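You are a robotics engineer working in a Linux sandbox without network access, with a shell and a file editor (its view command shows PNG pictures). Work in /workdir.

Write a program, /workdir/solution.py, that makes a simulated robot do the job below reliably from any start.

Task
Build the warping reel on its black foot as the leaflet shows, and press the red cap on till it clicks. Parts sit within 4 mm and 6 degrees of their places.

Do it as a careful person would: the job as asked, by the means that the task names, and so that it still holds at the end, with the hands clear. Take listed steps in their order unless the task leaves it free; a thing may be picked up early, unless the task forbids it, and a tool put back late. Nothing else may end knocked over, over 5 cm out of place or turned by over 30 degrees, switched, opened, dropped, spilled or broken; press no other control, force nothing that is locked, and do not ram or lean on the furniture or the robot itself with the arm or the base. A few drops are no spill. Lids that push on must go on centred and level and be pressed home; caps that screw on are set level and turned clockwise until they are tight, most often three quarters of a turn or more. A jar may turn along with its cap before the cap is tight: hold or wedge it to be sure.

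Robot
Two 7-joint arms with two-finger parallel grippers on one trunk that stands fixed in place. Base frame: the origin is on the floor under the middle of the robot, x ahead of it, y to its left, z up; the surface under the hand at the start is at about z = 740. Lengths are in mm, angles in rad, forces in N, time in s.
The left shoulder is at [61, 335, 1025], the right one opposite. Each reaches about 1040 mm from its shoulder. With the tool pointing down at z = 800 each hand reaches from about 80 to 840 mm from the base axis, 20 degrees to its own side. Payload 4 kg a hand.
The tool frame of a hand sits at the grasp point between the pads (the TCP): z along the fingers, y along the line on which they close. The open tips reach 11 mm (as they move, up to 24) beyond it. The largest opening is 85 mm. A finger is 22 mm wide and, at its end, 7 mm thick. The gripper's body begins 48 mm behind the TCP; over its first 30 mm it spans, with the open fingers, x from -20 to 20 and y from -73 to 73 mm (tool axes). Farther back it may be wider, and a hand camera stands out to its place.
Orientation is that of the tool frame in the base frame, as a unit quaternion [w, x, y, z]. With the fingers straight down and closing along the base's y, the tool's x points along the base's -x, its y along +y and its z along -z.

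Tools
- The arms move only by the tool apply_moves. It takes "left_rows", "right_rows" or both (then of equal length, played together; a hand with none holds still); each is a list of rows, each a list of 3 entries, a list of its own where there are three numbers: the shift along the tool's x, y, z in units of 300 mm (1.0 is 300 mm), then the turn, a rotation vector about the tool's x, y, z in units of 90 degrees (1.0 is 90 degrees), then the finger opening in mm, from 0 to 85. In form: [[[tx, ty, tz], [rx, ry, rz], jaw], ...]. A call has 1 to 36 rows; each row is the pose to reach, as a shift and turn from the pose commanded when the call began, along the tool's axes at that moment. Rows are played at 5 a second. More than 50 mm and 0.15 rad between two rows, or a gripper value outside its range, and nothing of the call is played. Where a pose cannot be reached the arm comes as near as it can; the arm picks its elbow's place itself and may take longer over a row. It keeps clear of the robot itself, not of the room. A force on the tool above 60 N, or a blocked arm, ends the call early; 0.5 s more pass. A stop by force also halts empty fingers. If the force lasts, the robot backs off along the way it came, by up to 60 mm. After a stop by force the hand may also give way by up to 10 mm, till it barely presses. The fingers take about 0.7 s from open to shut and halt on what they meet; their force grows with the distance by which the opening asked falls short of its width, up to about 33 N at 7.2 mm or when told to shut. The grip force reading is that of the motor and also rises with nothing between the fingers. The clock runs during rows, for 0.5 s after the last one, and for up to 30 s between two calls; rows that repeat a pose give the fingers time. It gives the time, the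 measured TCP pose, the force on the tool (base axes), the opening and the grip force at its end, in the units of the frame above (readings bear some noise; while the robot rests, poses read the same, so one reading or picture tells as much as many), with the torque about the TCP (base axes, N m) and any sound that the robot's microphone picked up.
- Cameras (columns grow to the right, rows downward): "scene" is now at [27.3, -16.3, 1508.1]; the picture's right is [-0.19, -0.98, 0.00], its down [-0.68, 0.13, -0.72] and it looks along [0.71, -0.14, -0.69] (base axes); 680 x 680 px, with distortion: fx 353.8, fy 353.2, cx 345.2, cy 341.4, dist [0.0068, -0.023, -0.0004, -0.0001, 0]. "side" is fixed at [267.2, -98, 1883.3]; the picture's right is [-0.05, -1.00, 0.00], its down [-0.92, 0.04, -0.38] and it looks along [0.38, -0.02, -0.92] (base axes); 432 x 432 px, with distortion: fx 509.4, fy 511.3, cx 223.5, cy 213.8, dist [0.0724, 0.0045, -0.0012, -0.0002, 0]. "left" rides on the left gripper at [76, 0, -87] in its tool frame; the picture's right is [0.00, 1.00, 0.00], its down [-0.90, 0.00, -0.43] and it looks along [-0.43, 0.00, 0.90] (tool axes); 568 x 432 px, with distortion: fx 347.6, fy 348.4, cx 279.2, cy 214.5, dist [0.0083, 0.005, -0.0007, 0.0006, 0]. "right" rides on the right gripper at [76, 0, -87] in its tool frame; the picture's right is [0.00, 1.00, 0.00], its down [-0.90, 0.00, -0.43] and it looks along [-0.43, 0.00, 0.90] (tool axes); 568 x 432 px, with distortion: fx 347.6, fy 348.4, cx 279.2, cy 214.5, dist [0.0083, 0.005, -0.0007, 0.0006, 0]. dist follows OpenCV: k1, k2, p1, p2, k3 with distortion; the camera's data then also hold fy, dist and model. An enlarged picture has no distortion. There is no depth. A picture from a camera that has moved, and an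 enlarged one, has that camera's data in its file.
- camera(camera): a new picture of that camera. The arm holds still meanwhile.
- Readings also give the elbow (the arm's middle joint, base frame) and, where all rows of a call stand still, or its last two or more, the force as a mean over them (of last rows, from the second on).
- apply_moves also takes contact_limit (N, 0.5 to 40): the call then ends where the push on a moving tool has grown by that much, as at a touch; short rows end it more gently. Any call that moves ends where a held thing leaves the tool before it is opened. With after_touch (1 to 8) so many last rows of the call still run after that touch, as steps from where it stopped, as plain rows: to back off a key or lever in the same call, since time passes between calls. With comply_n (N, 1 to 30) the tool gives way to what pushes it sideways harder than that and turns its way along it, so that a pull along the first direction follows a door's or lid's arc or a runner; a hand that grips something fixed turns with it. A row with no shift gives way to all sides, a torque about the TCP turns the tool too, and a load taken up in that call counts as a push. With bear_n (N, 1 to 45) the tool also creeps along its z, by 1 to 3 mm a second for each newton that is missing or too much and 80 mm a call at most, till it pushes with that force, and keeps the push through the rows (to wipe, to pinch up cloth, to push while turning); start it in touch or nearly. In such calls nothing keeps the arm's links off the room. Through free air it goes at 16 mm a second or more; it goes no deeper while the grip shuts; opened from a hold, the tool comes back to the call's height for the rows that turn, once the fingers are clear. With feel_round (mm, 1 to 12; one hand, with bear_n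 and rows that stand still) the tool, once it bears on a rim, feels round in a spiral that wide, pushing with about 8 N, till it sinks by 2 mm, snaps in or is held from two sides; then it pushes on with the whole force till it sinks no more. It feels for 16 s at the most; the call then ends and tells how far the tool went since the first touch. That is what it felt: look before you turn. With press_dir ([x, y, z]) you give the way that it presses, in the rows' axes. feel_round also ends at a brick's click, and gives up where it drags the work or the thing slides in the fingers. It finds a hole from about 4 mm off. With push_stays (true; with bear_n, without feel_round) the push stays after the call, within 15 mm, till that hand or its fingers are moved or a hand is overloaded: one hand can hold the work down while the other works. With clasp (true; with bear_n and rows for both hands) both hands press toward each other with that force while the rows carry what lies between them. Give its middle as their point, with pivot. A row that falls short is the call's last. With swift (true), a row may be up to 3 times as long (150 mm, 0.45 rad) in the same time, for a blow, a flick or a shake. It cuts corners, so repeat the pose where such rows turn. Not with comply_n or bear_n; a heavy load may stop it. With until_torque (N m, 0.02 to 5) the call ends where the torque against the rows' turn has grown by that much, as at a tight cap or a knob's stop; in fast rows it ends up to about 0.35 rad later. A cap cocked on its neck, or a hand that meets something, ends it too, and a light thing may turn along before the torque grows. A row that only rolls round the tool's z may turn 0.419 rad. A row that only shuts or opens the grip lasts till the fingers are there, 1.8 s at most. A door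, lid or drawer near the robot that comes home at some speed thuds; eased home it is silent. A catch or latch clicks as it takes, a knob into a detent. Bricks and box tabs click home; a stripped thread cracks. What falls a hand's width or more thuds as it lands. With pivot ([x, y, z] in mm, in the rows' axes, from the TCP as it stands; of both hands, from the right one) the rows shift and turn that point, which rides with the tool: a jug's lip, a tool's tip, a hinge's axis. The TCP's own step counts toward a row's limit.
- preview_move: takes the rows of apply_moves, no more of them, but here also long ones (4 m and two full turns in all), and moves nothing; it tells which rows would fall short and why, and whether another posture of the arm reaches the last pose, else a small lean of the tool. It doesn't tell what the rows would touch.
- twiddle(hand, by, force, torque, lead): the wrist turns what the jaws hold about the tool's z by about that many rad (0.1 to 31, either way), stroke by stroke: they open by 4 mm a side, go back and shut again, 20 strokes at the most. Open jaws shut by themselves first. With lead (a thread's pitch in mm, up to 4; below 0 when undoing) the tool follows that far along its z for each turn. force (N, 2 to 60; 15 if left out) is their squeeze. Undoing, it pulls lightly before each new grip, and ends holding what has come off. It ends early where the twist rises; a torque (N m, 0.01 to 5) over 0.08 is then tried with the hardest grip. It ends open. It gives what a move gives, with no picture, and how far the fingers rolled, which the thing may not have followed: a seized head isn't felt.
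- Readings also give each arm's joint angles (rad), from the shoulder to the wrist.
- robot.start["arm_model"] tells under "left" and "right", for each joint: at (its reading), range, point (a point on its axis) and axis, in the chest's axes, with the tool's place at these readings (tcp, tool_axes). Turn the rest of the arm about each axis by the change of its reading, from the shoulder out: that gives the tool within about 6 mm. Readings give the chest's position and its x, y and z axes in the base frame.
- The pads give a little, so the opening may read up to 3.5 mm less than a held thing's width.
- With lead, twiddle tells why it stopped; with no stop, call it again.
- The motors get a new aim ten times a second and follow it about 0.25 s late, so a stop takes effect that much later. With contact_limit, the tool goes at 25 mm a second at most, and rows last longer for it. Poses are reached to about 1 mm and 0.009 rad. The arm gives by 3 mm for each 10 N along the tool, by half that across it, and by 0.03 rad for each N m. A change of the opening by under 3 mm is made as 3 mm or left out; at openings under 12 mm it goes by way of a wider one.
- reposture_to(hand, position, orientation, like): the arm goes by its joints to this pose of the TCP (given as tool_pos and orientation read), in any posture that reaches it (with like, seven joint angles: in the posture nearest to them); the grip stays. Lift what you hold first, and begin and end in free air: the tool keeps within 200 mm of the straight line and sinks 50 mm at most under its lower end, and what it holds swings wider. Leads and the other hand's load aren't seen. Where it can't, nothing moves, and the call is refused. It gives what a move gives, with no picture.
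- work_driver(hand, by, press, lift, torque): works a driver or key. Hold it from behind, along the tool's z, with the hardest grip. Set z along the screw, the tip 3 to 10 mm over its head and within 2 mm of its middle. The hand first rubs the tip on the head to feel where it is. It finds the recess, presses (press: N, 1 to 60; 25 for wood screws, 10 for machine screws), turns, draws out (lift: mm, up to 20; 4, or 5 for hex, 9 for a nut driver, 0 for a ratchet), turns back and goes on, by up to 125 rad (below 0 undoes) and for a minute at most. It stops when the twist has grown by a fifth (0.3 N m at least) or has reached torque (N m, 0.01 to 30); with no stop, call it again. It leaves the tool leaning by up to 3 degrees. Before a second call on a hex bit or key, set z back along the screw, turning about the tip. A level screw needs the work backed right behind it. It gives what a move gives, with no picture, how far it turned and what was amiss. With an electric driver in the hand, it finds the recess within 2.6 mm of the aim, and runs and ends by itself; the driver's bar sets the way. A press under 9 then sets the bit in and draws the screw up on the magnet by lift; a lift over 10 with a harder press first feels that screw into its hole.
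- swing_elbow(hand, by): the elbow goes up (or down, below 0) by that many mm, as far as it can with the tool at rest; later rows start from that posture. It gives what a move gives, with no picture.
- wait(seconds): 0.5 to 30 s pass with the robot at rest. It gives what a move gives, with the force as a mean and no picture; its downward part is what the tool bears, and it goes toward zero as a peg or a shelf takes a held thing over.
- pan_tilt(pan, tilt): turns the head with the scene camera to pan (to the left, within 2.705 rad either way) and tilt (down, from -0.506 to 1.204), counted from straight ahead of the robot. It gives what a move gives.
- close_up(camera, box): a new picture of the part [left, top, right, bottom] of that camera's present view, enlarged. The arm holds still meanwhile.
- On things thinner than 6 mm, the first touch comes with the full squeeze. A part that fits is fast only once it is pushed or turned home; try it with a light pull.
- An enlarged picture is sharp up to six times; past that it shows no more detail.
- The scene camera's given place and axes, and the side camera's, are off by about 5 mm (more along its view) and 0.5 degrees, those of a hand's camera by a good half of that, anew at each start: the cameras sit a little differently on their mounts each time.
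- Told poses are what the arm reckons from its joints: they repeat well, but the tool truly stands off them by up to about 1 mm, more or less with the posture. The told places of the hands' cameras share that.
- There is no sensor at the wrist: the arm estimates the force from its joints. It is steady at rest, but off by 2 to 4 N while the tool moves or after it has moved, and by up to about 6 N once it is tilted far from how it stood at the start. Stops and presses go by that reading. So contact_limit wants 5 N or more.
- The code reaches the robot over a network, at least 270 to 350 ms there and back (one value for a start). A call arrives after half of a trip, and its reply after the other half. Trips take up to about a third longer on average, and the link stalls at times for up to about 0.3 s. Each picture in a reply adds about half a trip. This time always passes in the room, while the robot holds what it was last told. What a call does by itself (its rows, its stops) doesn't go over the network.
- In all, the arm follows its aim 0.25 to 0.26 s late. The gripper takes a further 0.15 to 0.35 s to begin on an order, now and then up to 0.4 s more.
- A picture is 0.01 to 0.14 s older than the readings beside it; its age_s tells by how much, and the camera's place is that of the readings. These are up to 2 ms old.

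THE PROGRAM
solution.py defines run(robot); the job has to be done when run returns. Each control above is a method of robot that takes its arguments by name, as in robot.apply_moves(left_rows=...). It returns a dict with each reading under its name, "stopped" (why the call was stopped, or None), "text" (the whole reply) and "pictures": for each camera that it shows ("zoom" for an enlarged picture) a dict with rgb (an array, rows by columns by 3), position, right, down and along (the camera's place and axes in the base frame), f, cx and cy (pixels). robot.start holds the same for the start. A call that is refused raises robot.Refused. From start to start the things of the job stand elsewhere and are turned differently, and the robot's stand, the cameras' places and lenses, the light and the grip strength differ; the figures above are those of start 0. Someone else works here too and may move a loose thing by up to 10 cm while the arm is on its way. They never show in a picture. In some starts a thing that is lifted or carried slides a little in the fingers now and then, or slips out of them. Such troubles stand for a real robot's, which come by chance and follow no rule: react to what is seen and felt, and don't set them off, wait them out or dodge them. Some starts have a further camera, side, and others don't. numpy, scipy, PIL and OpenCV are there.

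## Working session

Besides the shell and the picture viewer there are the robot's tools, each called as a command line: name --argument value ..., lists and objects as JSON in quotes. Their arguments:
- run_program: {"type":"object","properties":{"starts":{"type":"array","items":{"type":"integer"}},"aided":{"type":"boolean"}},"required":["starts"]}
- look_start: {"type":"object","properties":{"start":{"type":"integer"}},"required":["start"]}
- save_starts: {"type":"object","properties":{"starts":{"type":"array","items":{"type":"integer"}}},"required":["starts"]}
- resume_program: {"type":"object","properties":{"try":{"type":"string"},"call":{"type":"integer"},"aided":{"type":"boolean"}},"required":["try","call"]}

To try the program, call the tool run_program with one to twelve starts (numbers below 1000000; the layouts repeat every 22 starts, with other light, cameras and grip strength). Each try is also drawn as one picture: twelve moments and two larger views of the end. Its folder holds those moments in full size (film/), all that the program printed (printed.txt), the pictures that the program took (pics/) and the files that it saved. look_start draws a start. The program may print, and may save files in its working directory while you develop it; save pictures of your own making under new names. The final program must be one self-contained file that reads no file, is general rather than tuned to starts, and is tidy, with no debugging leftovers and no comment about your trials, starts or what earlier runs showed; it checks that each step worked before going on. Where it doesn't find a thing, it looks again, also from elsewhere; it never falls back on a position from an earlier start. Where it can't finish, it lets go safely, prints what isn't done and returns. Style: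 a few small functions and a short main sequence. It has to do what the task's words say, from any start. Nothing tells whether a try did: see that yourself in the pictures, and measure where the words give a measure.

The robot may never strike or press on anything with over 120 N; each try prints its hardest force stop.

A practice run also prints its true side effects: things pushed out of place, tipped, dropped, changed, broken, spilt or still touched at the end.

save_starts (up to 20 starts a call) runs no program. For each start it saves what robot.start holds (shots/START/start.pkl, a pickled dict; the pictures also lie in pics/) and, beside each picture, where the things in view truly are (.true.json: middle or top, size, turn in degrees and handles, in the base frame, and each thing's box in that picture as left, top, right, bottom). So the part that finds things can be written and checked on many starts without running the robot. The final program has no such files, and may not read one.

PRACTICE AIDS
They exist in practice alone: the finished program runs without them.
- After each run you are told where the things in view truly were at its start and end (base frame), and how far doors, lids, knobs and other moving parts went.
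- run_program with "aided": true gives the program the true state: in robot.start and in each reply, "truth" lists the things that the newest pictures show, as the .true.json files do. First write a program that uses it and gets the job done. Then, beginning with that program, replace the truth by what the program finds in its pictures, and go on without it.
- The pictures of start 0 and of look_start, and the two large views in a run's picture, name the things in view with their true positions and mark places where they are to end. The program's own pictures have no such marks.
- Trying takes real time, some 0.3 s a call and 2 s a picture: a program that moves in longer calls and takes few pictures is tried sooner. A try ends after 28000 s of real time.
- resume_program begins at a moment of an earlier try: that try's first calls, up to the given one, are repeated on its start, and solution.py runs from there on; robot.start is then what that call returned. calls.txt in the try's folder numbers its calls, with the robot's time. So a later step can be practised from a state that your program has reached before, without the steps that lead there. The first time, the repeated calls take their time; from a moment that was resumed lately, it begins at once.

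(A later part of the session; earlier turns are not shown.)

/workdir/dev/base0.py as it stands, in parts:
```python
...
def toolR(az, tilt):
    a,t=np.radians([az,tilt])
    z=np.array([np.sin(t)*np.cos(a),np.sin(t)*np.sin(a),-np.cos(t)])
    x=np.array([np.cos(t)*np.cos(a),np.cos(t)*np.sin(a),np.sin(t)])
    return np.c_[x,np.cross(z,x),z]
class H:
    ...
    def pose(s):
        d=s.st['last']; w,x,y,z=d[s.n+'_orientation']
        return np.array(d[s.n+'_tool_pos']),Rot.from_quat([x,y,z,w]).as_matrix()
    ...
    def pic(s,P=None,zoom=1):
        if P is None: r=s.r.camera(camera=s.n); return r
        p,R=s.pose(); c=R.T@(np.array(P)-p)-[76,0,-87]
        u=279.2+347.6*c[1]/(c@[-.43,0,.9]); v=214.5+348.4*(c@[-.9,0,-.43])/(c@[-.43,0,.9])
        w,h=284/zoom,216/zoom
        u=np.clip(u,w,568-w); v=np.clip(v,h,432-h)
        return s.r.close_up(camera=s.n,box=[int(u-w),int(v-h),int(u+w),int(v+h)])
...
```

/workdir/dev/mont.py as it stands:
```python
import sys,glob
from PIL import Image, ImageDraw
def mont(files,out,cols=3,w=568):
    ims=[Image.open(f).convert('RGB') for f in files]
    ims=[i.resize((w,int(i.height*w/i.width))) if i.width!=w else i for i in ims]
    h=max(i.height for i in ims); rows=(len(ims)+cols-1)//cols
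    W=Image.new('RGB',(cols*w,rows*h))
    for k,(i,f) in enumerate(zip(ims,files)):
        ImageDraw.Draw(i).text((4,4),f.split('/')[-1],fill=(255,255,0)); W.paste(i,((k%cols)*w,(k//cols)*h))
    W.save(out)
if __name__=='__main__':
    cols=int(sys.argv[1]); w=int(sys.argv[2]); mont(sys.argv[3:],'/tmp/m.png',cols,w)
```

View /tmp/m.png

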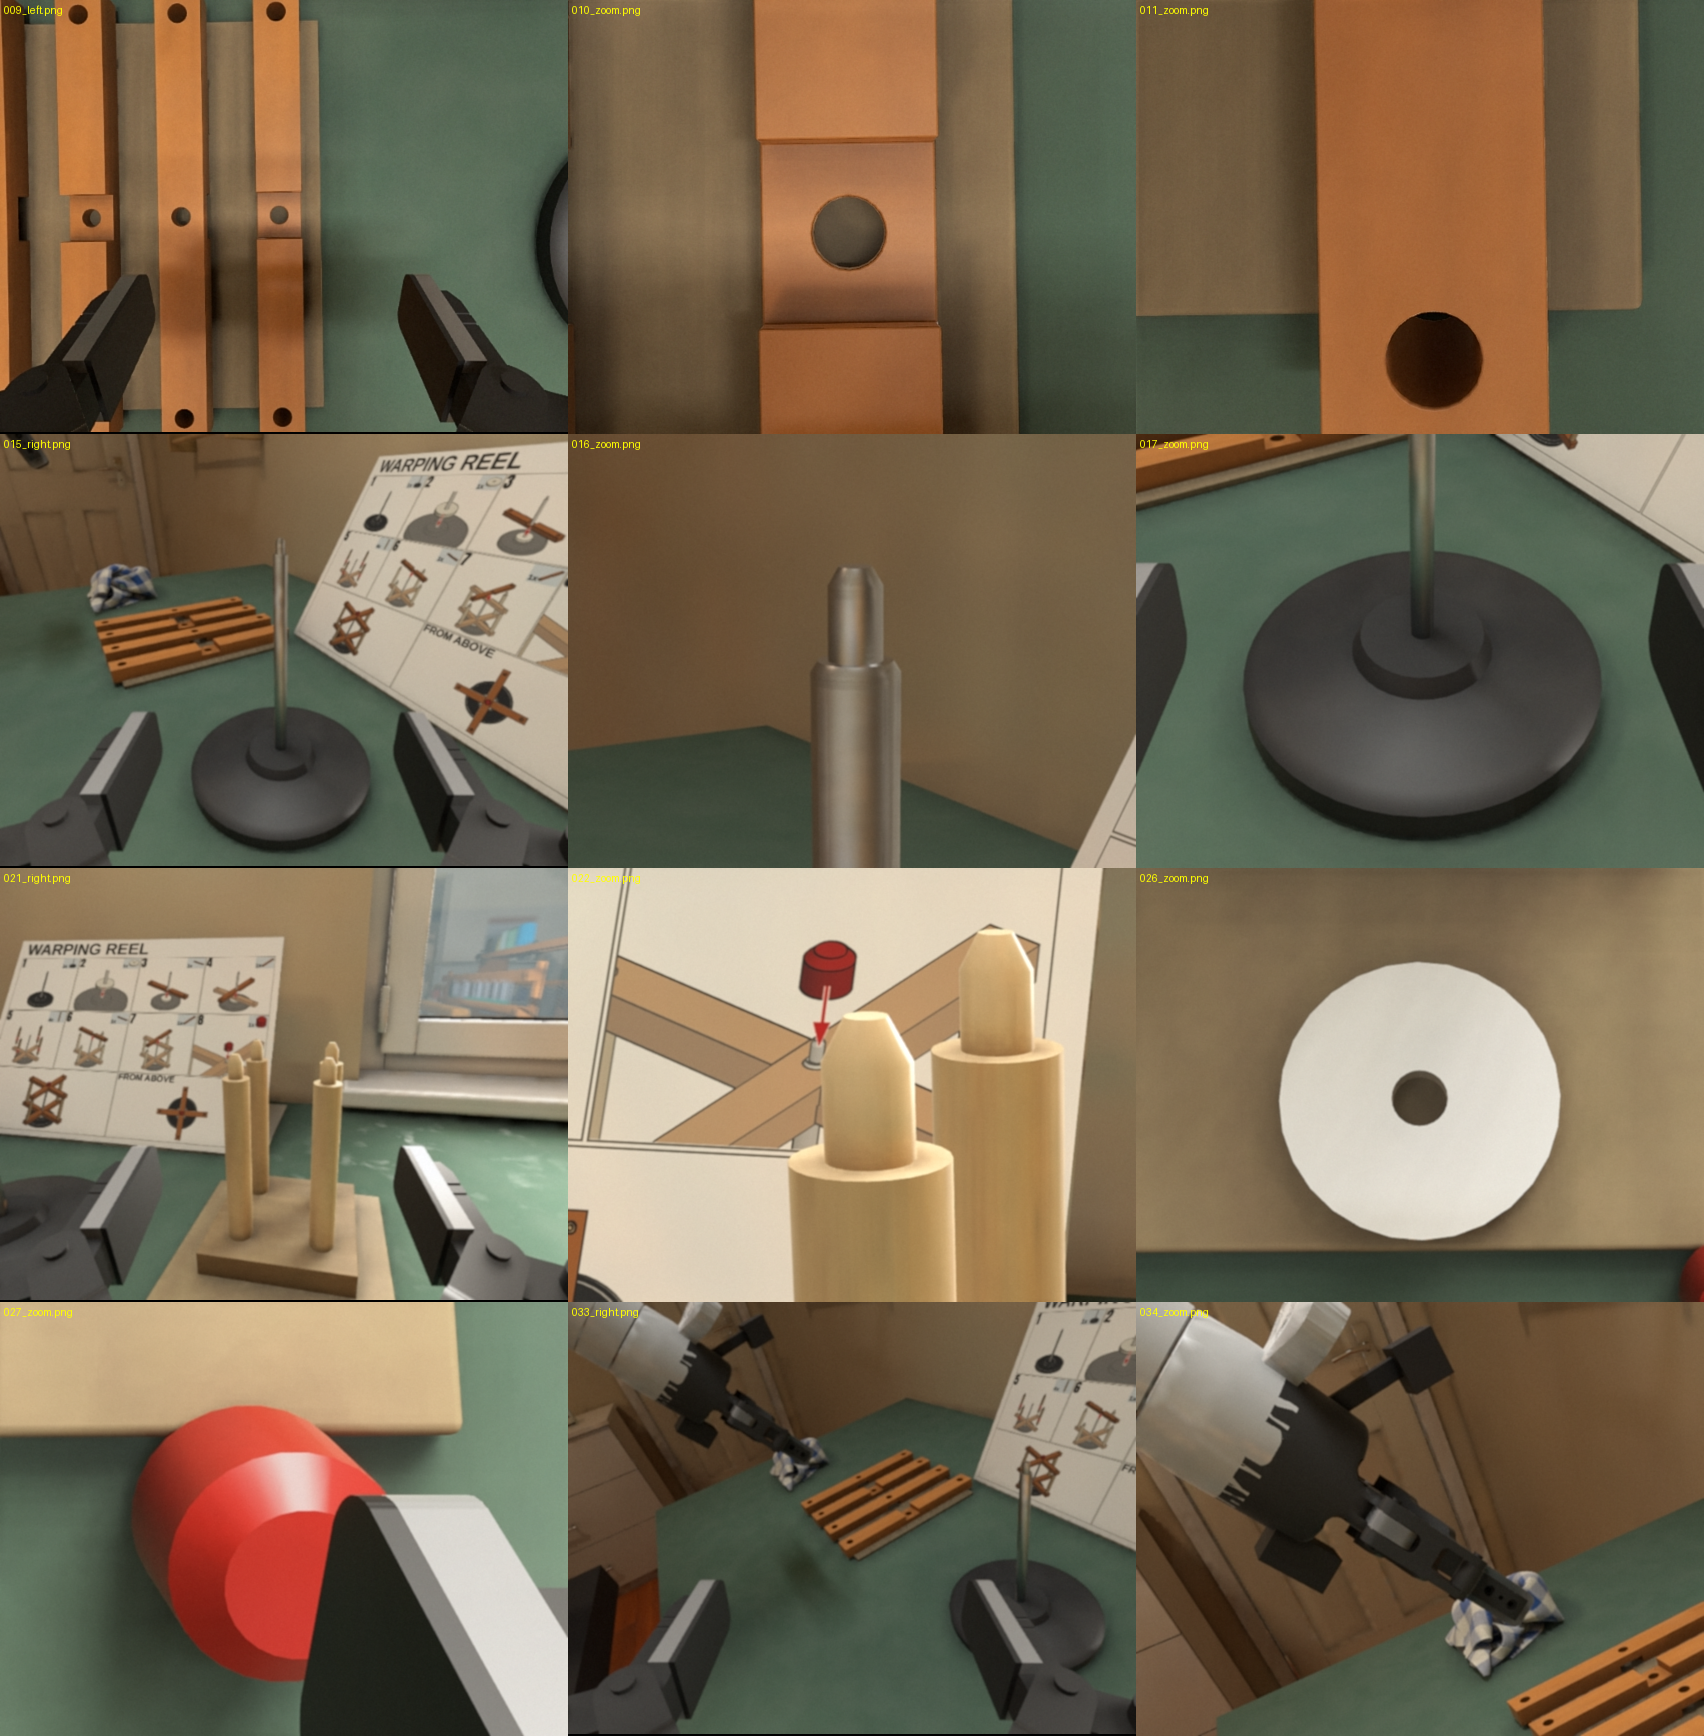

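```bash
cd /workdir; cat > dev/pic.py <<'EOF'
import json, numpy as np, cv2
def load(f):
    d=json.load(open(f.replace('.png','.json'))); d={k:(np.array(v) if isinstance(v,list) else v) for k,v in d.items()}
    d['rgb']=cv2.imread(f)[:,:,::-1].copy(); return d
def ray(p,u,v):
    return (u-p['cx'])/p['f']*p['right']+(v-p['cy'])/p.get('fy',p['f'])*p['down']+p['along']
def onplane(p,u,v,P,n):
    r=ray(p,u,v); return p['position']+r*((np.array(P)-p['position'])@n)/(r@n)
EOF
cat runs/003_start0/pics/010_zoom.json; echo; cat runs/003_start0/pics/016_zoom.json; echo;  cat runs/003_start0/pics/009_left.json; echo
cat > /tmp/a.py <<'EOF'
import sys; sys.path.insert(0,'dev')
from pic import *
np.set_printoptions(precision=2,suppress=True)
D='runs/003_start0/pics/'
Z=np.array([0,0,1.])
p=load(D+'010_zoom.png'); print(p['rgb'].shape)
f=lambda u,v,z:onplane(p,u,v,[0,0,z],Z)
print('arm w',f(936-568,130,764)-f(756-568,130,764),'notch',f(280,137,764)-f(280,329,764),'hole',f(886-568,232,755)-f(810.5-568,232,755),f(280.5,232,755))
p=load(D+'011_zoom.png'); print('end hole',f(1483-1136,360,764)-f(1385-1136,360,764),f(298,360,764), f(1547-1136,360,764)-f(1320-1136,360,764))
p=load(D+'009_left.png'); print([f(*q,764) for q in [(276,11),(282.5,417),(177,13),(184,418)]])
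p=load(D+'026_zoom.png'); print('ring',f(1561-1136,231,754)-f(1279-1136,231,754),f(1448-1136,230,754)-f(1392-1136,230,754),f(284,230,754))
def side(name,P,pts):
    p=load(D+name); n=p['along']*[1,1,0]; n/=np.linalg.norm(n); s=np.cross(n,Z)
    for k,(u,v) in pts.items():
        q=onplane(p,u,v,P,n); print(name,k,round((q-P)@s,2),round(q[2],2))
side('016_zoom.png',np.array([694,-137,0]),dict(topL=(837-568,568-434),topR=(873-568,568-434),chL=(828-568,587-434),chR=(882-568,587-434),shL=(818-568,661-434),shR=(893-568,661-434),bL=(811-568,675-434),bR=(901-568,675-434)))
side('017_zoom.png',np.array([694,-137,0]),dict(topL=(1361-1136,633-434),topR=(1484-1136,633-434),axb=(1422-1136,633-434),bossL=(1352-1136,652-434),bossR=(1492-1136,652-434),L=(1243-1136,685-434),R=(1602-1136,685-434)))
side('022_zoom.png',np.array([710,-330,0]),dict(topL=(843-568,1016-868),topR=(889-568,1016-868),chL=(822-568,1063-868),chR=(915-568,1063-868),shL=(788-568,1161-868),shR=(953-568,1161-868)))
p=load(D+'034_zoom.png')
from scipy.spatial.transform import Rotation
a,t=0,np.radians(35); z=np.array([np.sin(t),0,-np.cos(t)]); x=np.array([np.cos(t),0,np.sin(t)]); T=np.array([560.9,101.8,950.1])
for k,(u,v,y) in dict(camA=(1453,1372,0),camB=(1415,1393,0),camC=(1388,1348,0),camD=(1428,1326,0),stalk=(1335,1385,0),blkA=(1342,1562,0),blkB=(1324,1593,0),blkC=(1255,1560,0),blkD=(1265,1527,0),vis=(1352,1305,0),vis2=(1295,1385,0),base1=(1368,1440,0),base2=(1310,1535,0),fl=(1140,1450,0)).items():
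    q=onplane(p,u-1136,v-1302,T,np.array([0,1.,0]))-T; print(k,round(q@x),round(q@z))
EOF
python3 /tmp/a.py; python3 -c "
from PIL import Image
a=Image.open('/workdir/runs/003_start0/pics/034_zoom.png').resize((1136,868),Image.LANCZOS); a=a.point(lambda v:int(255*(v/255)**0.6)); a.save('/tmp/m.png')"
```

```text
{"position": [712.1, 101.8, 963.7], "right": [0.0008, -1.0, -0.0002], "down": [-1.0, -0.0008, 0.0056], "along": [-0.0056, 0.0003, -1.0], "f": 1391.1, "cx": 280.9, "cy": 230.8, "age_s": 0.036}
{"position": [575.3, -339.9, 972.6], "right": [0.8642, -0.5031, -0.0001], "down": [-0.2185, -0.3753, -0.9007], "along": [0.4531, 0.7784, -0.4343], "f": 2102.2, "cx": 285.3, "cy": 804.2, "age_s": 0.05}
{"position": [712.1, 101.8, 963.7], "right": [0.0007, -1.0, -0.0002], "down": [-1.0, -0.0007, 0.0056], "along": [-0.0056, 0.0003, -1.0], "f": 347.6, "cx": 279.2, "cy": 214.5, "fy": 348.4, "dist": [0.0083, 0.005, -0.0007, 0.0006, 0], "model": "radial", "age_s": 0.041}
(434, 568, 3)
arm w [  0.02 -25.83   0.  ] notch [27.56  0.02  0.  ] hole [  0.01 -11.33   0.  ] [710.75 101.92 755.  ]
end hole [  0.01 -11.23   0.  ] [594.75  99.92 764.  ] [  0.02 -26.02   0.  ]
[array([827.25, 103.77, 764.  ]), array([594.53,  99.88, 764.  ]), array([826.08, 160.47, 764.  ]), array([593.91, 156.65, 764.  ])]
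ring [ -0.33 -53.42   0.  ] [ -0.07 -10.61   0.  ] [ 621.28 -356.89  754.  ]
016_zoom.png topL -2.26 939.31
016_zoom.png topR 1.61 939.31
016_zoom.png chL -3.24 937.34
016_zoom.png chR 2.59 937.34
016_zoom.png shL -4.38 929.5
016_zoom.png shR 3.84 929.5
016_zoom.png bL -5.16 927.99
016_zoom.png bR 4.73 927.99
017_zoom.png topL -26.36 764.77
017_zoom.png topR 26.97 764.76
017_zoom.png axb 0.09 764.76
017_zoom.png bossL -30.73 754.02
017_zoom.png bossR 30.92 754.01
017_zoom.png L -80.88 734.54
017_zoom.png R 81.57 734.51
022_zoom.png topL -0.96 898.65
022_zoom.png topR 3.93 898.68
022_zoom.png chL -3.38 893.53
022_zoom.png chR 6.58 893.58
022_zoom.png shL -7.46 882.65
022_zoom.png shR 10.45 882.73
camA 88 -80
camB 67 -91
camC 76 -113
camD 98 -102
stalk 44 -125
blkA -33 -78
blkB -54 -77
blkC -56 -116
blkD -38 -120
vis 81 -137
vis2 32 -141
base1 31 -99
base2 -29 -99
fl -36 -182
```

View /tmp/m.png

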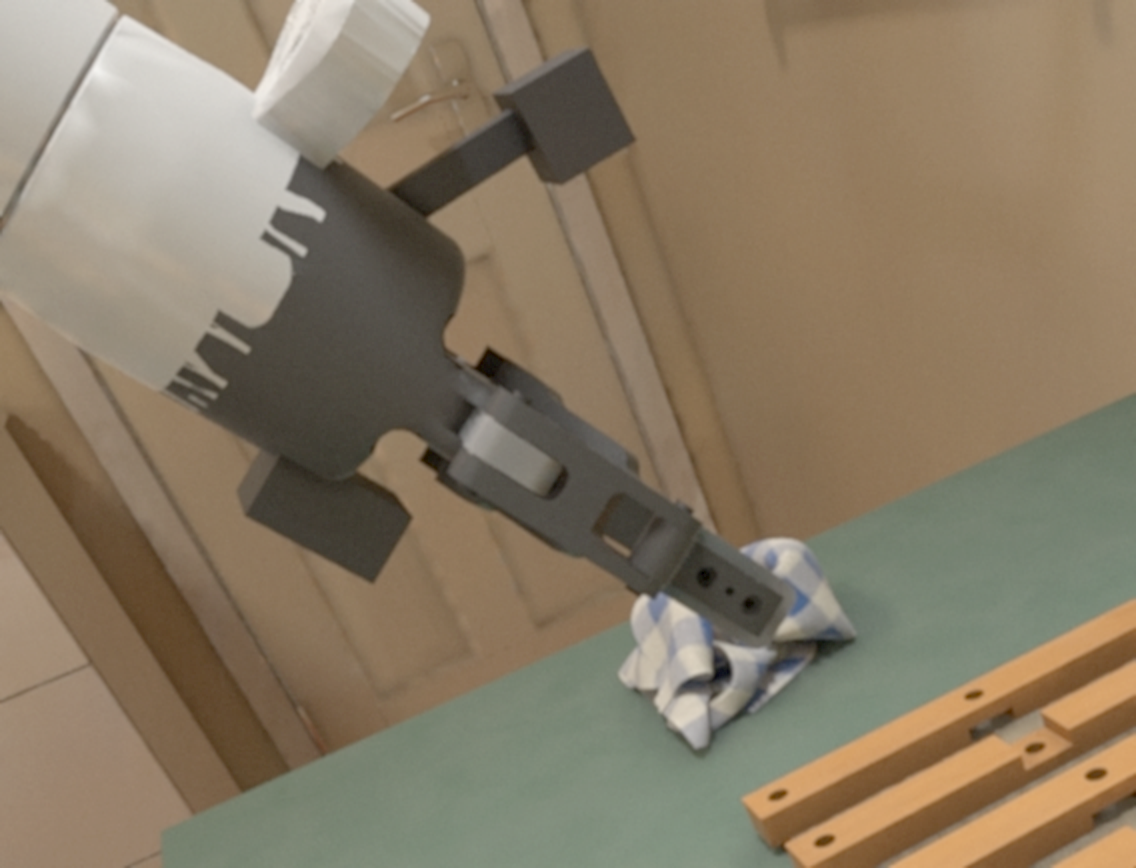

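```bash
cd /workdir
cat dev/base0.py > solution.py; cat >> solution.py <<'EOF'
class C(H):
    def go(s,p,R=None,jaw=None,step=40,hold=0,tag='',**kw):
        if not hasattr(s,'cp'): s.cp,s.cR=s.pose()
        p0,R0=s.cp,s.cR; R=R0 if R is None else R; p=np.array(p,float)
        if jaw is not None: s.jaw=jaw
        d=R0.T@(p-p0); rv=Rot.from_matrix(R0.T@R).as_rotvec()
        n=int(max(1,np.ceil(np.linalg.norm(d)/step),np.ceil(np.linalg.norm(rv)/0.14)))
        rows=[[list(d*i/n/300),list(rv*i/n/(np.pi/2)),s.jaw] for i in range(1,n+1)]
        rows+=[rows[-1]]*hold
        r=s.r.apply_moves(**{s.n+'_rows':rows},**kw); s.st['last']=r; s.cp,s.cR=p,R
        s.show(tag); return r
    def show(s,tag):
        r=s.st['last']; p1,R1=s.pose()
        print(tag,r['time'],'e',np.round(p1-s.cp,1),np.round(np.degrees(Rot.from_matrix(R1@s.cR.T).as_rotvec()),2),r['stopped'],np.round(r[s.n+'_joint angles'],1),'F',r[s.n+'_ft_force'],'w',r[s.n+'_gripper_width'],r[s.n+'_grasp_force'])
    def wait(s,t):
        s.st['last']=s.r.wait(seconds=t); s.show('  wait')
def run(robot):
    st={'last':robot.start}
    L=C(robot,'left',st)
    L.go([450,250,1050],toolR(270,0))
    L.go([560,250,1000],toolR(0,35)); L.wait(.5); L.wait(2)
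    for d in ([.5,0,0],[.5,0,0],[.5,0,0],[-.5,0,0],[-.5,0,0],[0,1,0],[0,-1,0],[0,20,0],[0,-20,0],[0,0,-20],[0,0,20]):
        L.go(L.cp+d,tag=str(d))
    L.wait(1)
    L.go([667,101.2,860],toolR(1,35),jaw=44); L.wait(1)
    r=L.go([667,101.2,773.5],step=20); L.wait(1)
    r=L.go([667,101.2,760],contact_limit=6,tag='touch'); print(r['text'][:200], r['left_tool_pos']); L.wait(1)
    L.cp,L.cR=L.pose()
    L.go(L.cp+[0,0,3],tag='up3')
    r=L.go(L.cp,jaw=0,tag='shut'); print([l for l in r['text'].split('\n') if not l.startswith('right')]); L.wait(1)
    L.go(L.cp+[0,0,60],step=20); L.pic()
    L.go([667,101.2,1000])
    a=np.radians(-45); u=np.array([np.cos(a),np.sin(a),0])
    L.go(np.array([694,-137,985])-45*u,toolR(-45,35)); L.wait(1); L.pic(); L.pic([694,-137,965],3)
    v=np.array([-u[1],u[0],0])
    L.go(L.cp+25*v); L.pic(); L.pic([694,-137,942],4)
    L.go(L.cp-25*v); L.wait(1)
    r=L.go(L.cp-[0,0,60],contact_limit=8,tag='thread'); print(r['left_tool_pos']); L.pic()
    if not r['stopped']:
        for i in range(3):
            r=L.go(L.cp-[0,0,42],contact_limit=8,tag='down'); print(r['left_tool_pos'])
            if r['stopped']: break
    L.pic(); print(r['truth'])
EOF
```

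```text
(no output)
```

run_program --starts '[0]' --aided true

```text
start 0: the program ran to its end; ended at 57 s after 40 calls; force stops 0; side effects: wr arm0 is still touched; picture: runs/004_start0/film.png
truly, at the start (base frame, mm): reel foot middle [694.0, -137.0, 841.0], turned -45.0 degrees; cross arm middle [712.0, 102.0, 755.0], turned 1.0 degrees; cross arm middle [711.0, 158.0, 755.0], turned 1.0 degrees; cross arm middle [710.0, 214.0, 755.0], turned 1.0 degrees; cross arm middle [709.0, 270.0, 755.0], turned 1.0 degrees; reel stave middle [710.0, -330.0, 824.0], turned -90.0 degrees; reel stave middle [710.0, -390.0, 824.0], turned -90.0 degrees; reel stave middle [768.0, -330.0, 824.0], turned -90.0 degrees; reel stave middle [768.0, -390.0, 824.0], turned -90.0 degrees; white bearing ring middle [624.0, -357.0, 750.0], turned 104.0 degrees; red end cap middle [585.0, -419.0, 752.0], turned -33.0 degrees; arm board middle [710.0, 186.0, 743.0], turned -89.0 degrees
truly, at the end (base frame, mm): reel foot middle [694.0, -137.0, 841.0], turned -45.0 degrees; cross arm middle [695.0, -136.0, 941.0], turned -45.0 degrees; cross arm middle [711.0, 158.0, 755.0], turned 1.0 degrees; cross arm middle [710.0, 214.0, 755.0], turned 1.0 degrees; cross arm middle [709.0, 270.0, 755.0], turned 1.0 degrees; reel stave middle [710.0, -330.0, 824.0], turned -90.0 degrees; reel stave middle [710.0, -390.0, 824.0], turned -90.0 degrees; reel stave middle [768.0, -330.0, 824.0], turned -90.0 degrees; reel stave middle [768.0, -390.0, 824.0], turned -90.0 degrees; white bearing ring middle [624.0, -357.0, 750.0], turned 104.0 degrees; red end cap middle [585.0, -419.0, 752.0], turned -33.0 degrees; warping reel leaflet middle [960.0, -100.0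, 873.0], turned -90.0 degrees; stave rack middle [700.0, -360.0, 752.0], turned -90.0 degrees; arm board middle [710.0, 186.0, 743.0], turned -89.0 degrees
one [ 0.5  0.7 -0.1  1.2 -0.1  0.6  0.2] F [-2.8, -0.7, -0.8] w 26.1 32.9
  wait 53.9 e [1.3 0.6 0.6] [-0.13  0.03  0.07] None [ 0.5  0.7 -0.1  1.2 -0.1  0.6  0.2] F [-1.1, -0.8, -2.1] w 26.1 32.7
thread 56.3 e [ 1.3  0.8 32.8] [-0.12 -0.21  0.12] stopped in row 2 (left hand): the force on the tool changed by as much as was asked; the commanded pose now lies on the row's line, as far along as the tool got [ 0.5  0.7 -0.1  1.3 -0.1  0.5  0.2] F [-1.4, 1.2, 1.4] w 26.1 32.6
[663.5, -104.4, 957.8]
[{'name': 'reel foot', 'centre': [694.0, -137.0, 841.0], 'size': [156.0, 156.0, 202.0], 'yaw': -45.0, 'tilt': 0, 'foot_top_z': [740.0, 942.0]}, {'name': 'cross arm', 'centre': [695.0, -136.0, 941.0], 'size': [260.0, 26.0, 18.0], 'yaw': -45.0, 'tilt': 0, 'foot_top_z': [931.0, 951.0]}, {'name': 'cross arm', 'centre': [711.0, 158.0, 755.0], 'size': [260.0, 26.0, 18.0], 'yaw': 1.0, 'tilt': 180, 'foot_top_z': [746.0, 764.0]}, {'name': 'cross arm', 'centre': [710.0, 214.0, 755.0], 'size': [260.0, 26.0, 18.0], 'yaw': 1.0, 'tilt': 0, 'foot_top_z': [746.0, 764.0]}, {'name': 'cross arm', 'centre': [709.0, 270.0, 755.0], 'size': [260.0, 26.0, 18.0], 'yaw': 1.0, 'tilt': 180, 'foot_top_z': [746.0, 764.0]}, {'name': 'reel stave', 'centre': [710.0, -330.0, 824.0], 'size': [18.0, 18.0, 152.0], 'yaw': -90.0, 'tilt': 0, 'foot_top_z': [748.0, 900.0]}, {'name': 'reel stave', 'centre': [710.0, -390.0, 824.0], 'size': [18.0, 18.0, 152.0], 'yaw': -90.0, 'tilt': 0, 'foot_top_z': [748.0, 900.0]}, {'name': 'reel stave', 'centre': [768.0, -330.0, 824.0], 'size': [18.0, 18.0, 152.0], 'yaw': -90.0, 'tilt': 0, 'foot_top_z': [748.0, 900.0]}, {'name': 'reel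 stave', 'centre': [768.0, -390.0, 824.0], 'size': [18.0, 18.0, 152.0], 'yaw': -90.0, 'tilt': 0, 'foot_top_z': [748.0, 900.0]}, {'name': 'white bearing ring', 'centre': [624.0, -357.0, 750.0], 'size': [54.0, 54.0, 8.0], 'yaw': 104.0, 'tilt': 0, 'foot_top_z': [746.0, 754.0]}, {'name': 'red end cap', 'centre': [585.0, -419.0, 752.0], 'size': [22.0, 22.0, 18.0], 'yaw': -33.0, 'tilt': 19, 'foot_top_z': [739.0, 765.0]}, {'name': 'warping reel leaflet', 'centre': [960.0, -100.0, 873.0], 'size': [420.0, 193.0, 265.0], 'yaw': -90.0, 'tilt': 0, 'foot_top_z': [740.0, 1005.0]}, {'name': 'stave rack', 'centre': [700.0, -360.0, 752.0], 'size': [160.0, 210.0, 24.0], 'yaw': -90.0, 'tilt': 0, 'foot_top_z': [740.0, 764.0]}, {'name': 'arm board', 'centre': [710.0, 186.0, 743.0], 'size': [220.0, 240.0, 6.0], 'yaw': -89.0, 'tilt': 0, 'foot_top_z': [740.0, 746.0]}]
```

```bash
cd /workdir; D=$(ls -d runs/*/ | tail -1); head -36 $D/printed.txt | cut -c1-420;  python3 dev/mont.py 3 568 $(ls $D/pics/*.png | grep -v 000_)
```

```text
 3.1 e [0.  0.6 0.2] [-0.24  0.24  0.16] None [ 0.1  0.2 -0.1  1.6  0.   1.3  1.3] F [-0.1, 0.8, -0.4] w 85.3 0.1
 6.4 e [ 0.7 -0.3 -0.3] [-0.04  0.09 -0.25] None [ 0.6  0.2  0.4  2.   0.1  0.3 -0.3] F [0.1, 1.0, -0.9] w 85.3 0.0
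  wait 7.7 e [ 0.6 -0.2 -0.1] [ 0.18  0.09 -0.18] None [ 0.6  0.2  0.4  2.   0.1  0.3 -0.3] F [0.2, 0.9, -1.0] w 85.3 0.1
  wait 10.5 e [ 0.6 -0.1 -0.1] [ 0.18  0.09 -0.18] None [ 0.6  0.2  0.4  2.   0.1  0.3 -0.3] F [0.4, 1.0, -1.0] w 85.3 0.1
[0.5, 0, 0] 11.5 e [ 0.1 -0.2 -0.2] [ 0.18  0.09 -0.18] None [ 0.6  0.2  0.4  2.   0.1  0.3 -0.3] F [0.5, 0.9, -1.1] w 85.3 0.0
[0.5, 0, 0] 12.5 e [ 0.6 -0.3 -0.2] [ 0.18  0.09 -0.18] None [ 0.6  0.2  0.4  2.   0.1  0.4 -0.3] F [-0.2, 1.1, -0.6] w 85.3 0.1
[0.5, 0, 0] 13.6 e [ 0.1 -0.4 -0.2] [ 0.18  0.09 -0.18] None [ 0.6  0.2  0.4  2.   0.1  0.3 -0.3] F [-0.4, 1.2, -0.3] w 85.3 0.0
[-0.5, 0, 0] 14.6 e [ 0.6 -0.4 -0.2] [ 0.18  0.09 -0.18] None [ 0.6  0.2  0.4  2.   0.1  0.3 -0.3] F [-0.3, 1.1, -0.1] w 85.3 0.1
[-0.5, 0, 0] 15.6 e [-0.3 -0.2 -0.2] [ 0.18  0.09 -0.18] None [ 0.6  0.2  0.4  2.   0.1  0.3 -0.3] F [-0.1, 1.8, 1.2] w 85.3 0.0
[0, 1, 0] 16.6 e [ 0.2  0.  -0.2] [ 0.07  0.09 -0.22] None [ 0.6  0.2  0.4  2.   0.1  0.3 -0.3] F [0.2, 1.3, 0.9] w 85.3 0.1
[0, -1, 0] 17.6 e [ 0.  -0.3 -0.1] [ 0.18  0.09 -0.18] None [ 0.6  0.2  0.4  2.   0.1  0.3 -0.3] F [1.1, 1.0, 0.3] w 85.3 0.1
[0, 20, 0] 18.6 e [ 0.1 -0.6 -0.4] [ 0.07  0.09 -0.22] None [ 0.5  0.2  0.4  2.   0.1  0.3 -0.2] F [-0.7, -0.2, -0.4] w 85.3 0.1
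[0, -20, 0] 19.6 e [ 0.5 -0.3  0.1] [ 0.18  0.09 -0.18] None [ 0.6  0.2  0.4  2.   0.1  0.4 -0.3] F [0.1, 1.0, 0.2] w 85.3 0.1
[0, 0, -20] 20.6 e [ 0.3  0.  -0.6] [ 0.18  0.09 -0.18] None [ 0.6  0.2  0.4  2.1  0.1  0.3 -0.3] F [-0.3, 0.1, -0.1] w 85.3 0.0
[0, 0, 20] 21.6 e [0.9 0.  0.1] [ 0.21  0.09 -0.29] None [ 0.6  0.2  0.4  2.   0.1  0.3 -0.3] F [-1.0, 0.1, 0.4] w 85.3 0.2
  wait 23.4 e [ 0.4  0.1 -0.2] [ 0.18  0.09 -0.18] None [ 0.6  0.2  0.4  2.   0.1  0.3 -0.3] F [-0.5, 0.4, 0.9] w 85.3 0.0
 26.2 e [-0.1  0.6  0.9] [ 0.16 -0.02 -0.35] None [ 0.8  0.7  0.4  1.7  0.   0.2 -0.6] F [-1.3, 0.5, 0.0] w 44.4 0.1
  wait 28.0 e [-0.1  0.6  0.8] [ 0.16 -0.02 -0.35] None [ 0.8  0.7  0.4  1.7  0.   0.2 -0.6] F [-1.4, 0.9, 0.2] w 44.4 0.1
 30.6 e [ 0.2 -0.4  0.6] [ 0.16 -0.02 -0.35] None [ 0.8  0.9  0.4  1.7 -0.   0.  -0.6] F [-1.5, 2.3, -0.5] w 44.4 0.0
  wait 32.4 e [ 0.2 -0.2  0.4] [ 0.16 -0.02 -0.35] None [ 0.8  0.9  0.4  1.7 -0.   0.  -0.6] F [-1.4, 2.1, -0.5] w 44.4 0.0
touch 33.8 e [ 0.  -0.9  9.4] [ 0.16 -0.02 -0.35] stopped in row 1 (left hand): the force on the tool changed by as much as was asked; the commanded pose now lies on the row's line, as far along as the tool got [ 0.8  0.9  0.4  1.7 -0.   0.  -0.6] F [-1.2, 0.0, 0.2] w 44.4 0.1
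time: 33.8
left_tool_pos: [667.0, 100.3, 769.4]
left_orientation: [-0.003, 0.954, 0.005, 0.301]
left_ft_force: [-1.2, 0.0, 0.2]
left_moment: [-0.09, -0.35, 0.04]
left_gripper_width: 44.4
left_grasp_fo [667.0, 100.3, 769.4]
  wait 35.6 e [ 0.2 -0.8  9.4] [ 0.16 -0.02 -0.35] None [ 0.8  0.9  0.4  1.7 -0.   0.  -0.6] F [-0.7, -0.2, -0.6] w 44.4 0.1
up3 36.6 e [-0.3  0.2 -0.5] [0. 0. 0.] None [ 0.8  0.9  0.4  1.7 -0.   0.  -0.6] F [0.8, 0.7, 0.2] w 44.4 0.0
shut 38.3 e [-0.2  0.6 -0.6] [ 0.01 -0.    0.36] None [ 0.8  0.9  0.4  1.7 -0.   0.  -0.6] F [0.2, 0.2, 1.8] w 26.1 33.3
['time: 38.3', 'left_tool_pos: [667.0, 101.0, 771.8]', 'left_orientation: [-0.004, 0.954, 0.008, 0.301]', 'left_ft_force: [0.2, 0.2, 1.8]', 'left_mean force: [0.36, 0.55, 1.42]', 'left_moment: [0.02, -0.02, 0.07]', 'left_gripper_width: 26.1', 'left_grasp_force: 33.3', 'left_joint angles: [0.763, 0.911, 0.426, 1.723, -0.01, 0.03, -0.588]', 'left_elbow: [305.9, 104.0, 1280.0]', "left joints allow a turn about the tool'
  wait 40.1 e [-0.2  0.5 -0.6] [ 0.01 -0.    0.36] None [ 0.8  0.9  0.4  1.7 -0.   0.  -0.6] F [0.5, 0.5, 1.9] w 26.1 32.5
 41.5 e [ 0.4  1.2 -0.5] [0.01 0.11 0.36] None [ 0.8  0.8  0.4  1.7  0.   0.2 -0.6] F [-1.1, -0.6, 0.0] w 26.1 32.6
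 43.9 e [-0.5  1.3  0.5] [ 0.01 -0.    0.36] None [ 0.8  0.5  0.5  1.5  0.1  0.6 -0.5] F [-0.4, -0.9, -1.2] w 26.1 32.6
 46.1 e [ 1.5  0.6 -0.2] [-0.23  0.15  0.55] None [ 0.5  0.7 -0.1  1.2 -0.1  0.6  0.2] F [-0.9, 1.5, -1.2] w 26.1 32.3
```

View /tmp/m.png

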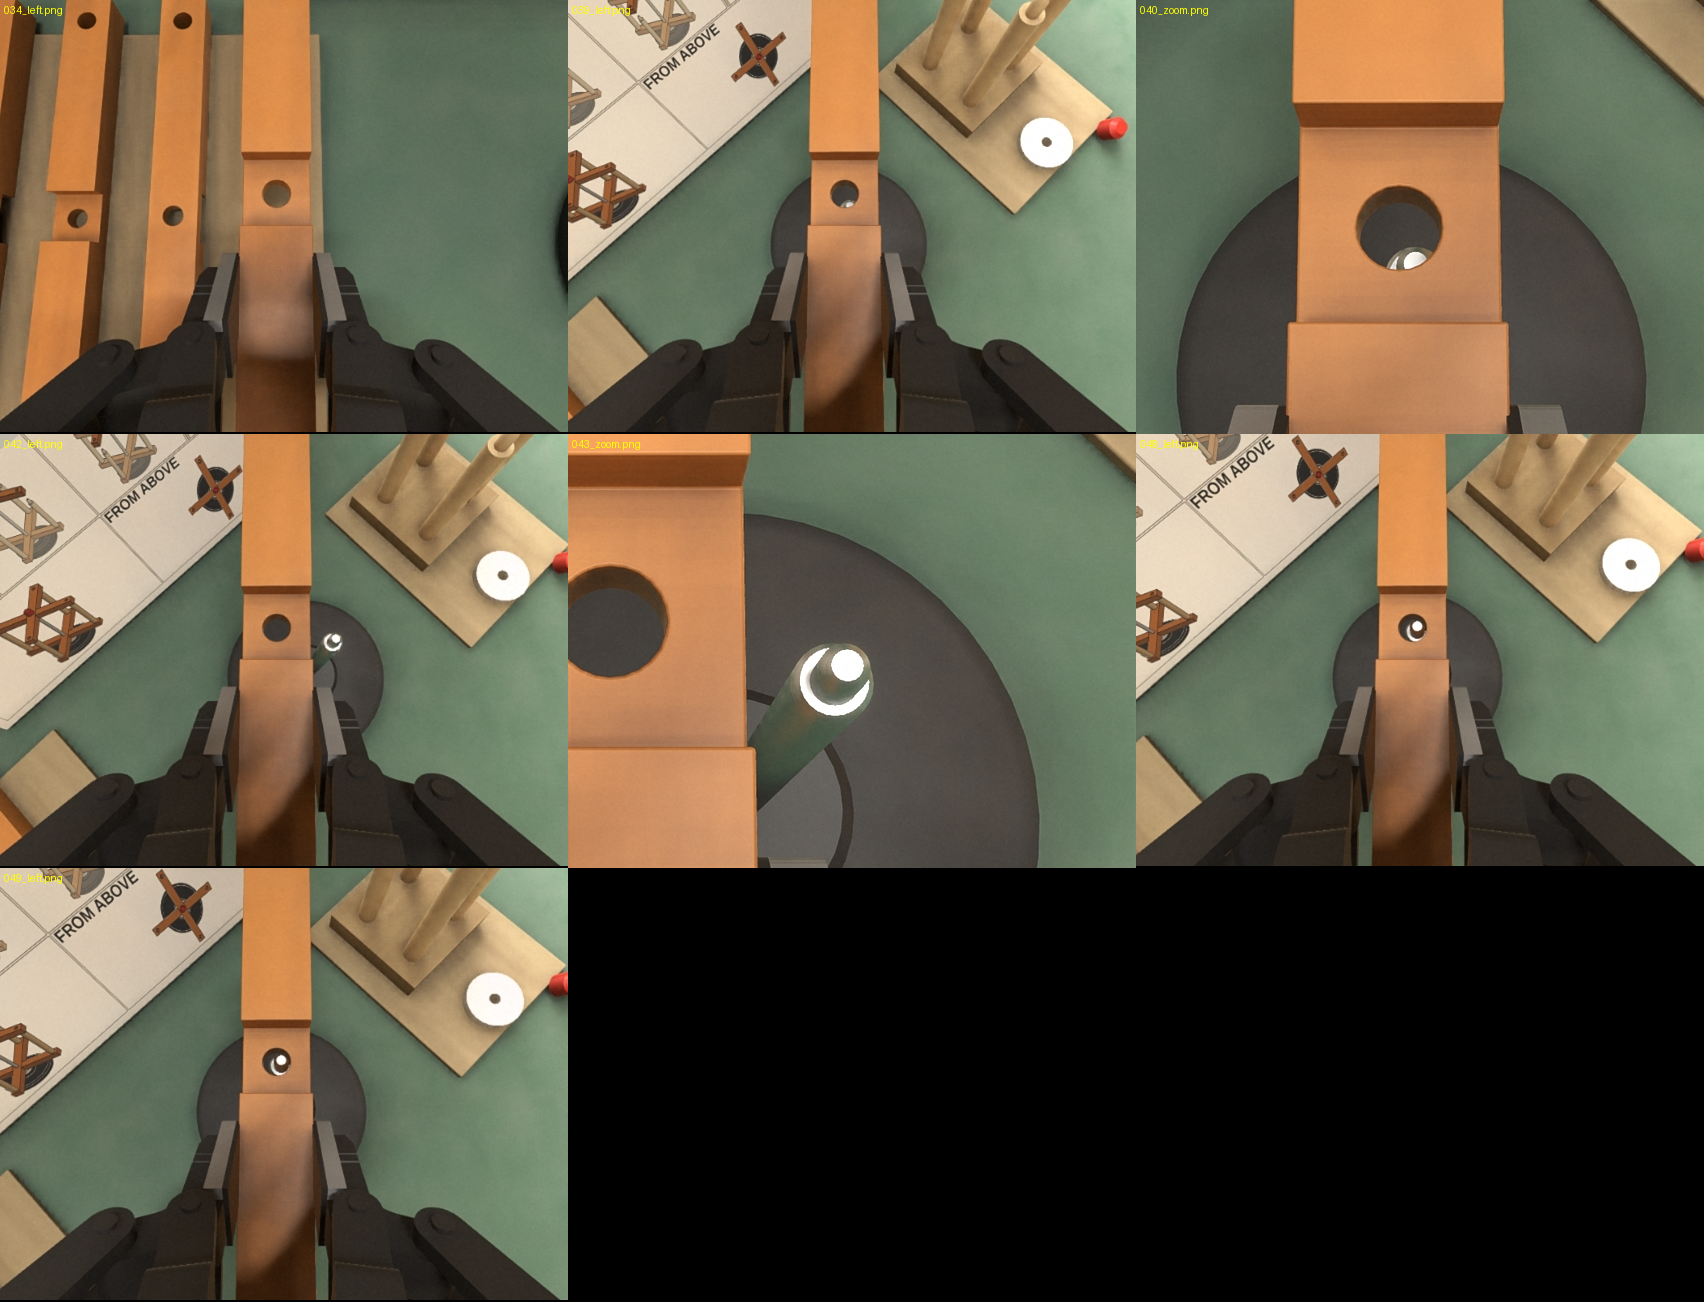

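```bash
cd /workdir; cat > /tmp/col.py <<'EOF'
import pickle, json, glob, numpy as np, cv2
import matplotlib
EOF
python3 -c "import matplotlib; print('mpl')"; python3 -c "import cv2,scipy,numpy,sys; print(cv2.__version__,scipy.__version__,numpy.__version__,sys.version)"
cat > /tmp/col.py <<'EOF'
import pickle, json, glob, numpy as np, cv2, collections
np.set_printoptions(precision=2,suppress=True,linewidth=150)
def proj(p,P):
    d=np.array(P)-p['position']; x,y=d@p['right']/(d@p['along']),d@p['down']/(d@p['along']); r=x*x+y*y; k=1+p['dist'][0]*r+p['dist'][1]*r*r
    return int(round(p['cx']+p['f']*x*k)),int(round(p['cy']+p['fy']*y*k))
S=collections.defaultdict(list)
for s in range(20):
    d=pickle.load(open(f'shots/{s}/start.pkl','rb'))
    for cam in ('scene','left','right'):
        try: T=json.load(open(f'shots/{s}/pics/000_{cam}.true.json'))['things']
        except: continue
        p=d['pictures'][cam]; im=cv2.blur(p['rgb'].astype(np.float32),(2,2))
        g=im[(im[...,1]>im[...,0]*1.1)&(im[...,1]>im[...,2]*1.02)]; tab=np.median(g,0); S['table',cam].append(tab)
        for t in T:
            if 'box' not in t or 'yaw' not in t: continue
            c=np.array(t['centre']); a=np.radians(t['yaw']); u=np.array([np.cos(a),np.sin(a),0]); v=np.array([-u[1],u[0],0])
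            P={'cross arm':c+[0,0,9]-60*u*np.sign(u[0]),'white bearing ring':c+[0,14,4],'red end cap':c,'reel stave':c+[0,0,20],'reel foot':c+[-50,0,-85],'arm board':c+[-60,0,3],'stave rack':c+[0,0,12]+40*v}.get(t['name'])
            if P is None: continue
            x,y=proj(p,P)
            if 0<=x<im.shape[1] and 0<=y<im.shape[0]:
                q=im[y,x]; l=np.log((q+4)/(tab+4)); l0=np.log(q+4); S[t['name'],cam].append([*q,l[0]-l[1],l[1]-l[2],l.mean(),l0[0]-l0[1],l0[1]-l0[2]])
for k in sorted(S):
    a=np.array(S[k]); print(k,len(a)); print('   ',np.percentile(a,12,axis=0),np.percentile(a,50,axis=0),np.percentile(a,88,axis=0))
for cam in ('scene','left','right'):
    a=np.log(np.array(S['table',cam])+4); print(cam,a[:,0]-a[:,1],a[:,1]-a[:,2])
EOF
python3 /tmp/col.py
```

```text
4.12.0 1.16.1 2.3.5 3.13.15 (main, Aug  5 2026, 12:25:43) [GCC 15.3.0]
('arm board', 'left') 15
    [103.64  83.6   60.61   0.33   0.08  -0.15   0.16   0.27] [119.25  94.5   69.75   0.35   0.09   0.08   0.2    0.3 ] [143.9  119.7   87.77   0.38   0.12   0.15   0.25   0.33]
('arm board', 'scene') 15
    [85.72 69.12 48.75  0.35  0.08 -0.46  0.16  0.26] [121.5   97.    63.25   0.38   0.13  -0.11   0.21   0.32] [155.47 120.78  86.41   0.47   0.21   0.06   0.29   0.41]
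('cross arm', 'left') 64
    [173.45 107.18  56.42   0.52   0.33   0.12   0.35   0.51] [198.   123.5   65.25   0.61   0.4    0.25   0.45   0.59] [243.81 167.85  94.75   0.64   0.45   0.34   0.5    0.66]
('cross arm', 'right') 1
    [142.5   84.5   42.     0.68   0.44  -0.29   0.5    0.65] [142.5   84.5   42.     0.68   0.44  -0.29   0.5    0.65] [142.5   84.5   42.     0.68   0.44  -0.29   0.5    0.65]
('cross arm', 'scene') 64
    [152.14  91.28  44.7    0.54   0.35  -0.19   0.36   0.51] [190.38 122.5   64.25   0.62   0.41   0.09   0.43   0.6 ] [231.35 167.44  95.25   0.67   0.49   0.33   0.51   0.67]
('red end cap', 'left') 2
    [159.68  56.37  49.72   1.    -0.07   0.05   0.86   0.11] [188.75  73.38  63.88   1.09  -0.04   0.19   0.94   0.13] [217.82  90.38  78.03   1.18  -0.02   0.33   1.01   0.14]
('red end cap', 'right') 13
    [160.41  52.08  42.13   0.9   -0.09  -0.44   0.74   0.09] [196.5   70.25  61.25   1.23  -0.02  -0.21   1.     0.14] [236.18 107.44  98.43   1.38   0.05   0.06   1.21   0.21]
('red end cap', 'scene') 14
    [143.37  42.9   36.73   0.49  -0.05  -0.29   0.24   0.1 ] [174.    66.5   55.5    1.09  -0.02  -0.14   0.94   0.16] [237.16 149.24 127.99   1.3    0.01   0.41   1.12   0.23]
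('reel foot', 'left') 16
    [76.95 76.7  73.7   0.18 -0.17 -0.12  0.01  0.01] [96.   89.12 85.12  0.19 -0.16 -0.03  0.04  0.05] [116.6  113.1  108.45   0.2   -0.15   0.05   0.07   0.07]
('reel foot', 'right') 8
    [57.09 54.55 54.34  0.21 -0.16 -0.71 -0.04 -0.05] [71.88 67.75 63.12  0.23 -0.15 -0.43  0.05  0.04] [99.7  95.62 91.65  0.27 -0.08 -0.2   0.09  0.13]
('reel foot', 'scene') 16
    [74.6  71.25 75.2   0.18 -0.16 -0.32 -0.04 -0.02] [95.   95.12 93.    0.21 -0.15 -0.11  0.02  0.03] [126.3  125.4  117.8    0.23  -0.13   0.11   0.09   0.08]
('reel stave', 'left') 2
    [35.45 28.52 19.15  0.36  0.14 -1.81  0.19  0.31] [91.5  74.5  50.5   0.36  0.17 -1.04  0.19  0.34] [147.55 120.48  81.85   0.36   0.19  -0.27   0.2    0.36]
('reel stave', 'right') 44
    [123.79  95.54  59.33   0.36   0.14  -0.25   0.1    0.27] [138.62 110.    74.5    0.4    0.22  -0.05   0.23   0.42] [181.5  149.42 106.47   0.44   0.29   0.24   0.27   0.47]
('reel stave', 'scene') 63
    [104.91  86.02  58.46   0.24   0.07  -0.19   0.03   0.24] [140.5  113.25  75.75   0.37   0.19   0.01   0.18   0.38] [155.89 143.17 106.5    0.41   0.23   0.2    0.26   0.43]
('stave rack', 'left') 1
    [194.25 161.   119.75   0.35   0.11   0.17   0.18   0.29] [194.25 161.   119.75   0.35   0.11   0.17   0.18   0.29] [194.25 161.   119.75   0.35   0.11   0.17   0.18   0.29]
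('stave rack', 'right') 10
    [117.28  89.8   66.5    0.37   0.13  -0.06   0.12   0.24] [150.38 127.75  89.88   0.38   0.14   0.09   0.21   0.33] [182.01 147.32 104.73   0.39   0.17   0.14   0.22   0.37]
('stave rack', 'scene') 10
    [116.67  93.25  65.03   0.35   0.1    0.1    0.13   0.22] [156.5  129.5   93.38   0.36   0.13   0.15   0.17   0.32] [171.3  144.51 110.42   0.37   0.14   0.26   0.23   0.37]
('table', 'left') 16
    [80.55 93.   74.2 ] [ 89.75 105.12  86.  ] [114.1 135.2 108. ]
('table', 'right') 16
    [ 99.35 120.1   96.75] [111.12 137.75 116.5 ] [141.4  165.45 151.  ]
('table', 'scene') 16
    [ 88.95 105.4   83.85] [102.62 123.   103.62] [109.5 136.3 118.3]
('white bearing ring', 'left') 1
    [255.   254.75 253.     0.17  -0.17   0.65   0.     0.01] [255.   254.75 253.     0.17  -0.17   0.65   0.     0.01] [255.   254.75 253.     0.17  -0.17   0.65   0.     0.01]
('white bearing ring', 'right') 12
    [214.83 198.79 179.78   0.16  -0.2    0.62  -0.02  -0.  ] [241.25 243.38 242.88   0.2   -0.16   0.7    0.     0.  ] [254.34 254.18 252.53   0.26  -0.09   0.77   0.06   0.09]
('white bearing ring', 'scene') 16
    [205.65 194.05 181.     0.17  -0.18   0.61  -0.01  -0.01] [230.12 228.   226.75   0.21  -0.16   0.76   0.01   0.  ] [254.8  254.8  255.     0.25  -0.11   0.9    0.07   0.09]
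scene [-0.17 -0.18 -0.15 -0.12 -0.26 -0.2  -0.14 -0.26 -0.21 -0.24 -0.14 -0.17 -0.12 -0.21 -0.21 -0.17] [0.18 0.18 0.2  0.23 0.12 0.12 0.24 0.15 0.18 0.11 0.2  0.22 0.21 0.2  0.09 0.17]
left [-0.15 -0.15 -0.12 -0.16 -0.17 -0.16 -0.14 -0.11 -0.18 -0.26 -0.13 -0.14 -0.15 -0.17 -0.18 -0.12] [0.22 0.19 0.22 0.19 0.17 0.17 0.21 0.22 0.2  0.13 0.22 0.21 0.21 0.22 0.12 0.21]
right [-0.17 -0.23 -0.17 -0.15 -0.3  -0.2  -0.17 -0.21 -0.19 -0.28 -0.17 -0.15 -0.16 -0.18 -0.17 -0.14] [0.16 0.13 0.22 0.17 0.08 0.08 0.21 0.15 0.19 0.09 0.18 0.23 0.19 0.2  0.12 0.15]Traceback (most recent call last):
  File "<string>", line 1, in <module>
    import matplotlib; print('mpl')
    ^^^^^^^^^^^^^^^^^
ModuleNotFoundError: No module named 'matplotlib'
```

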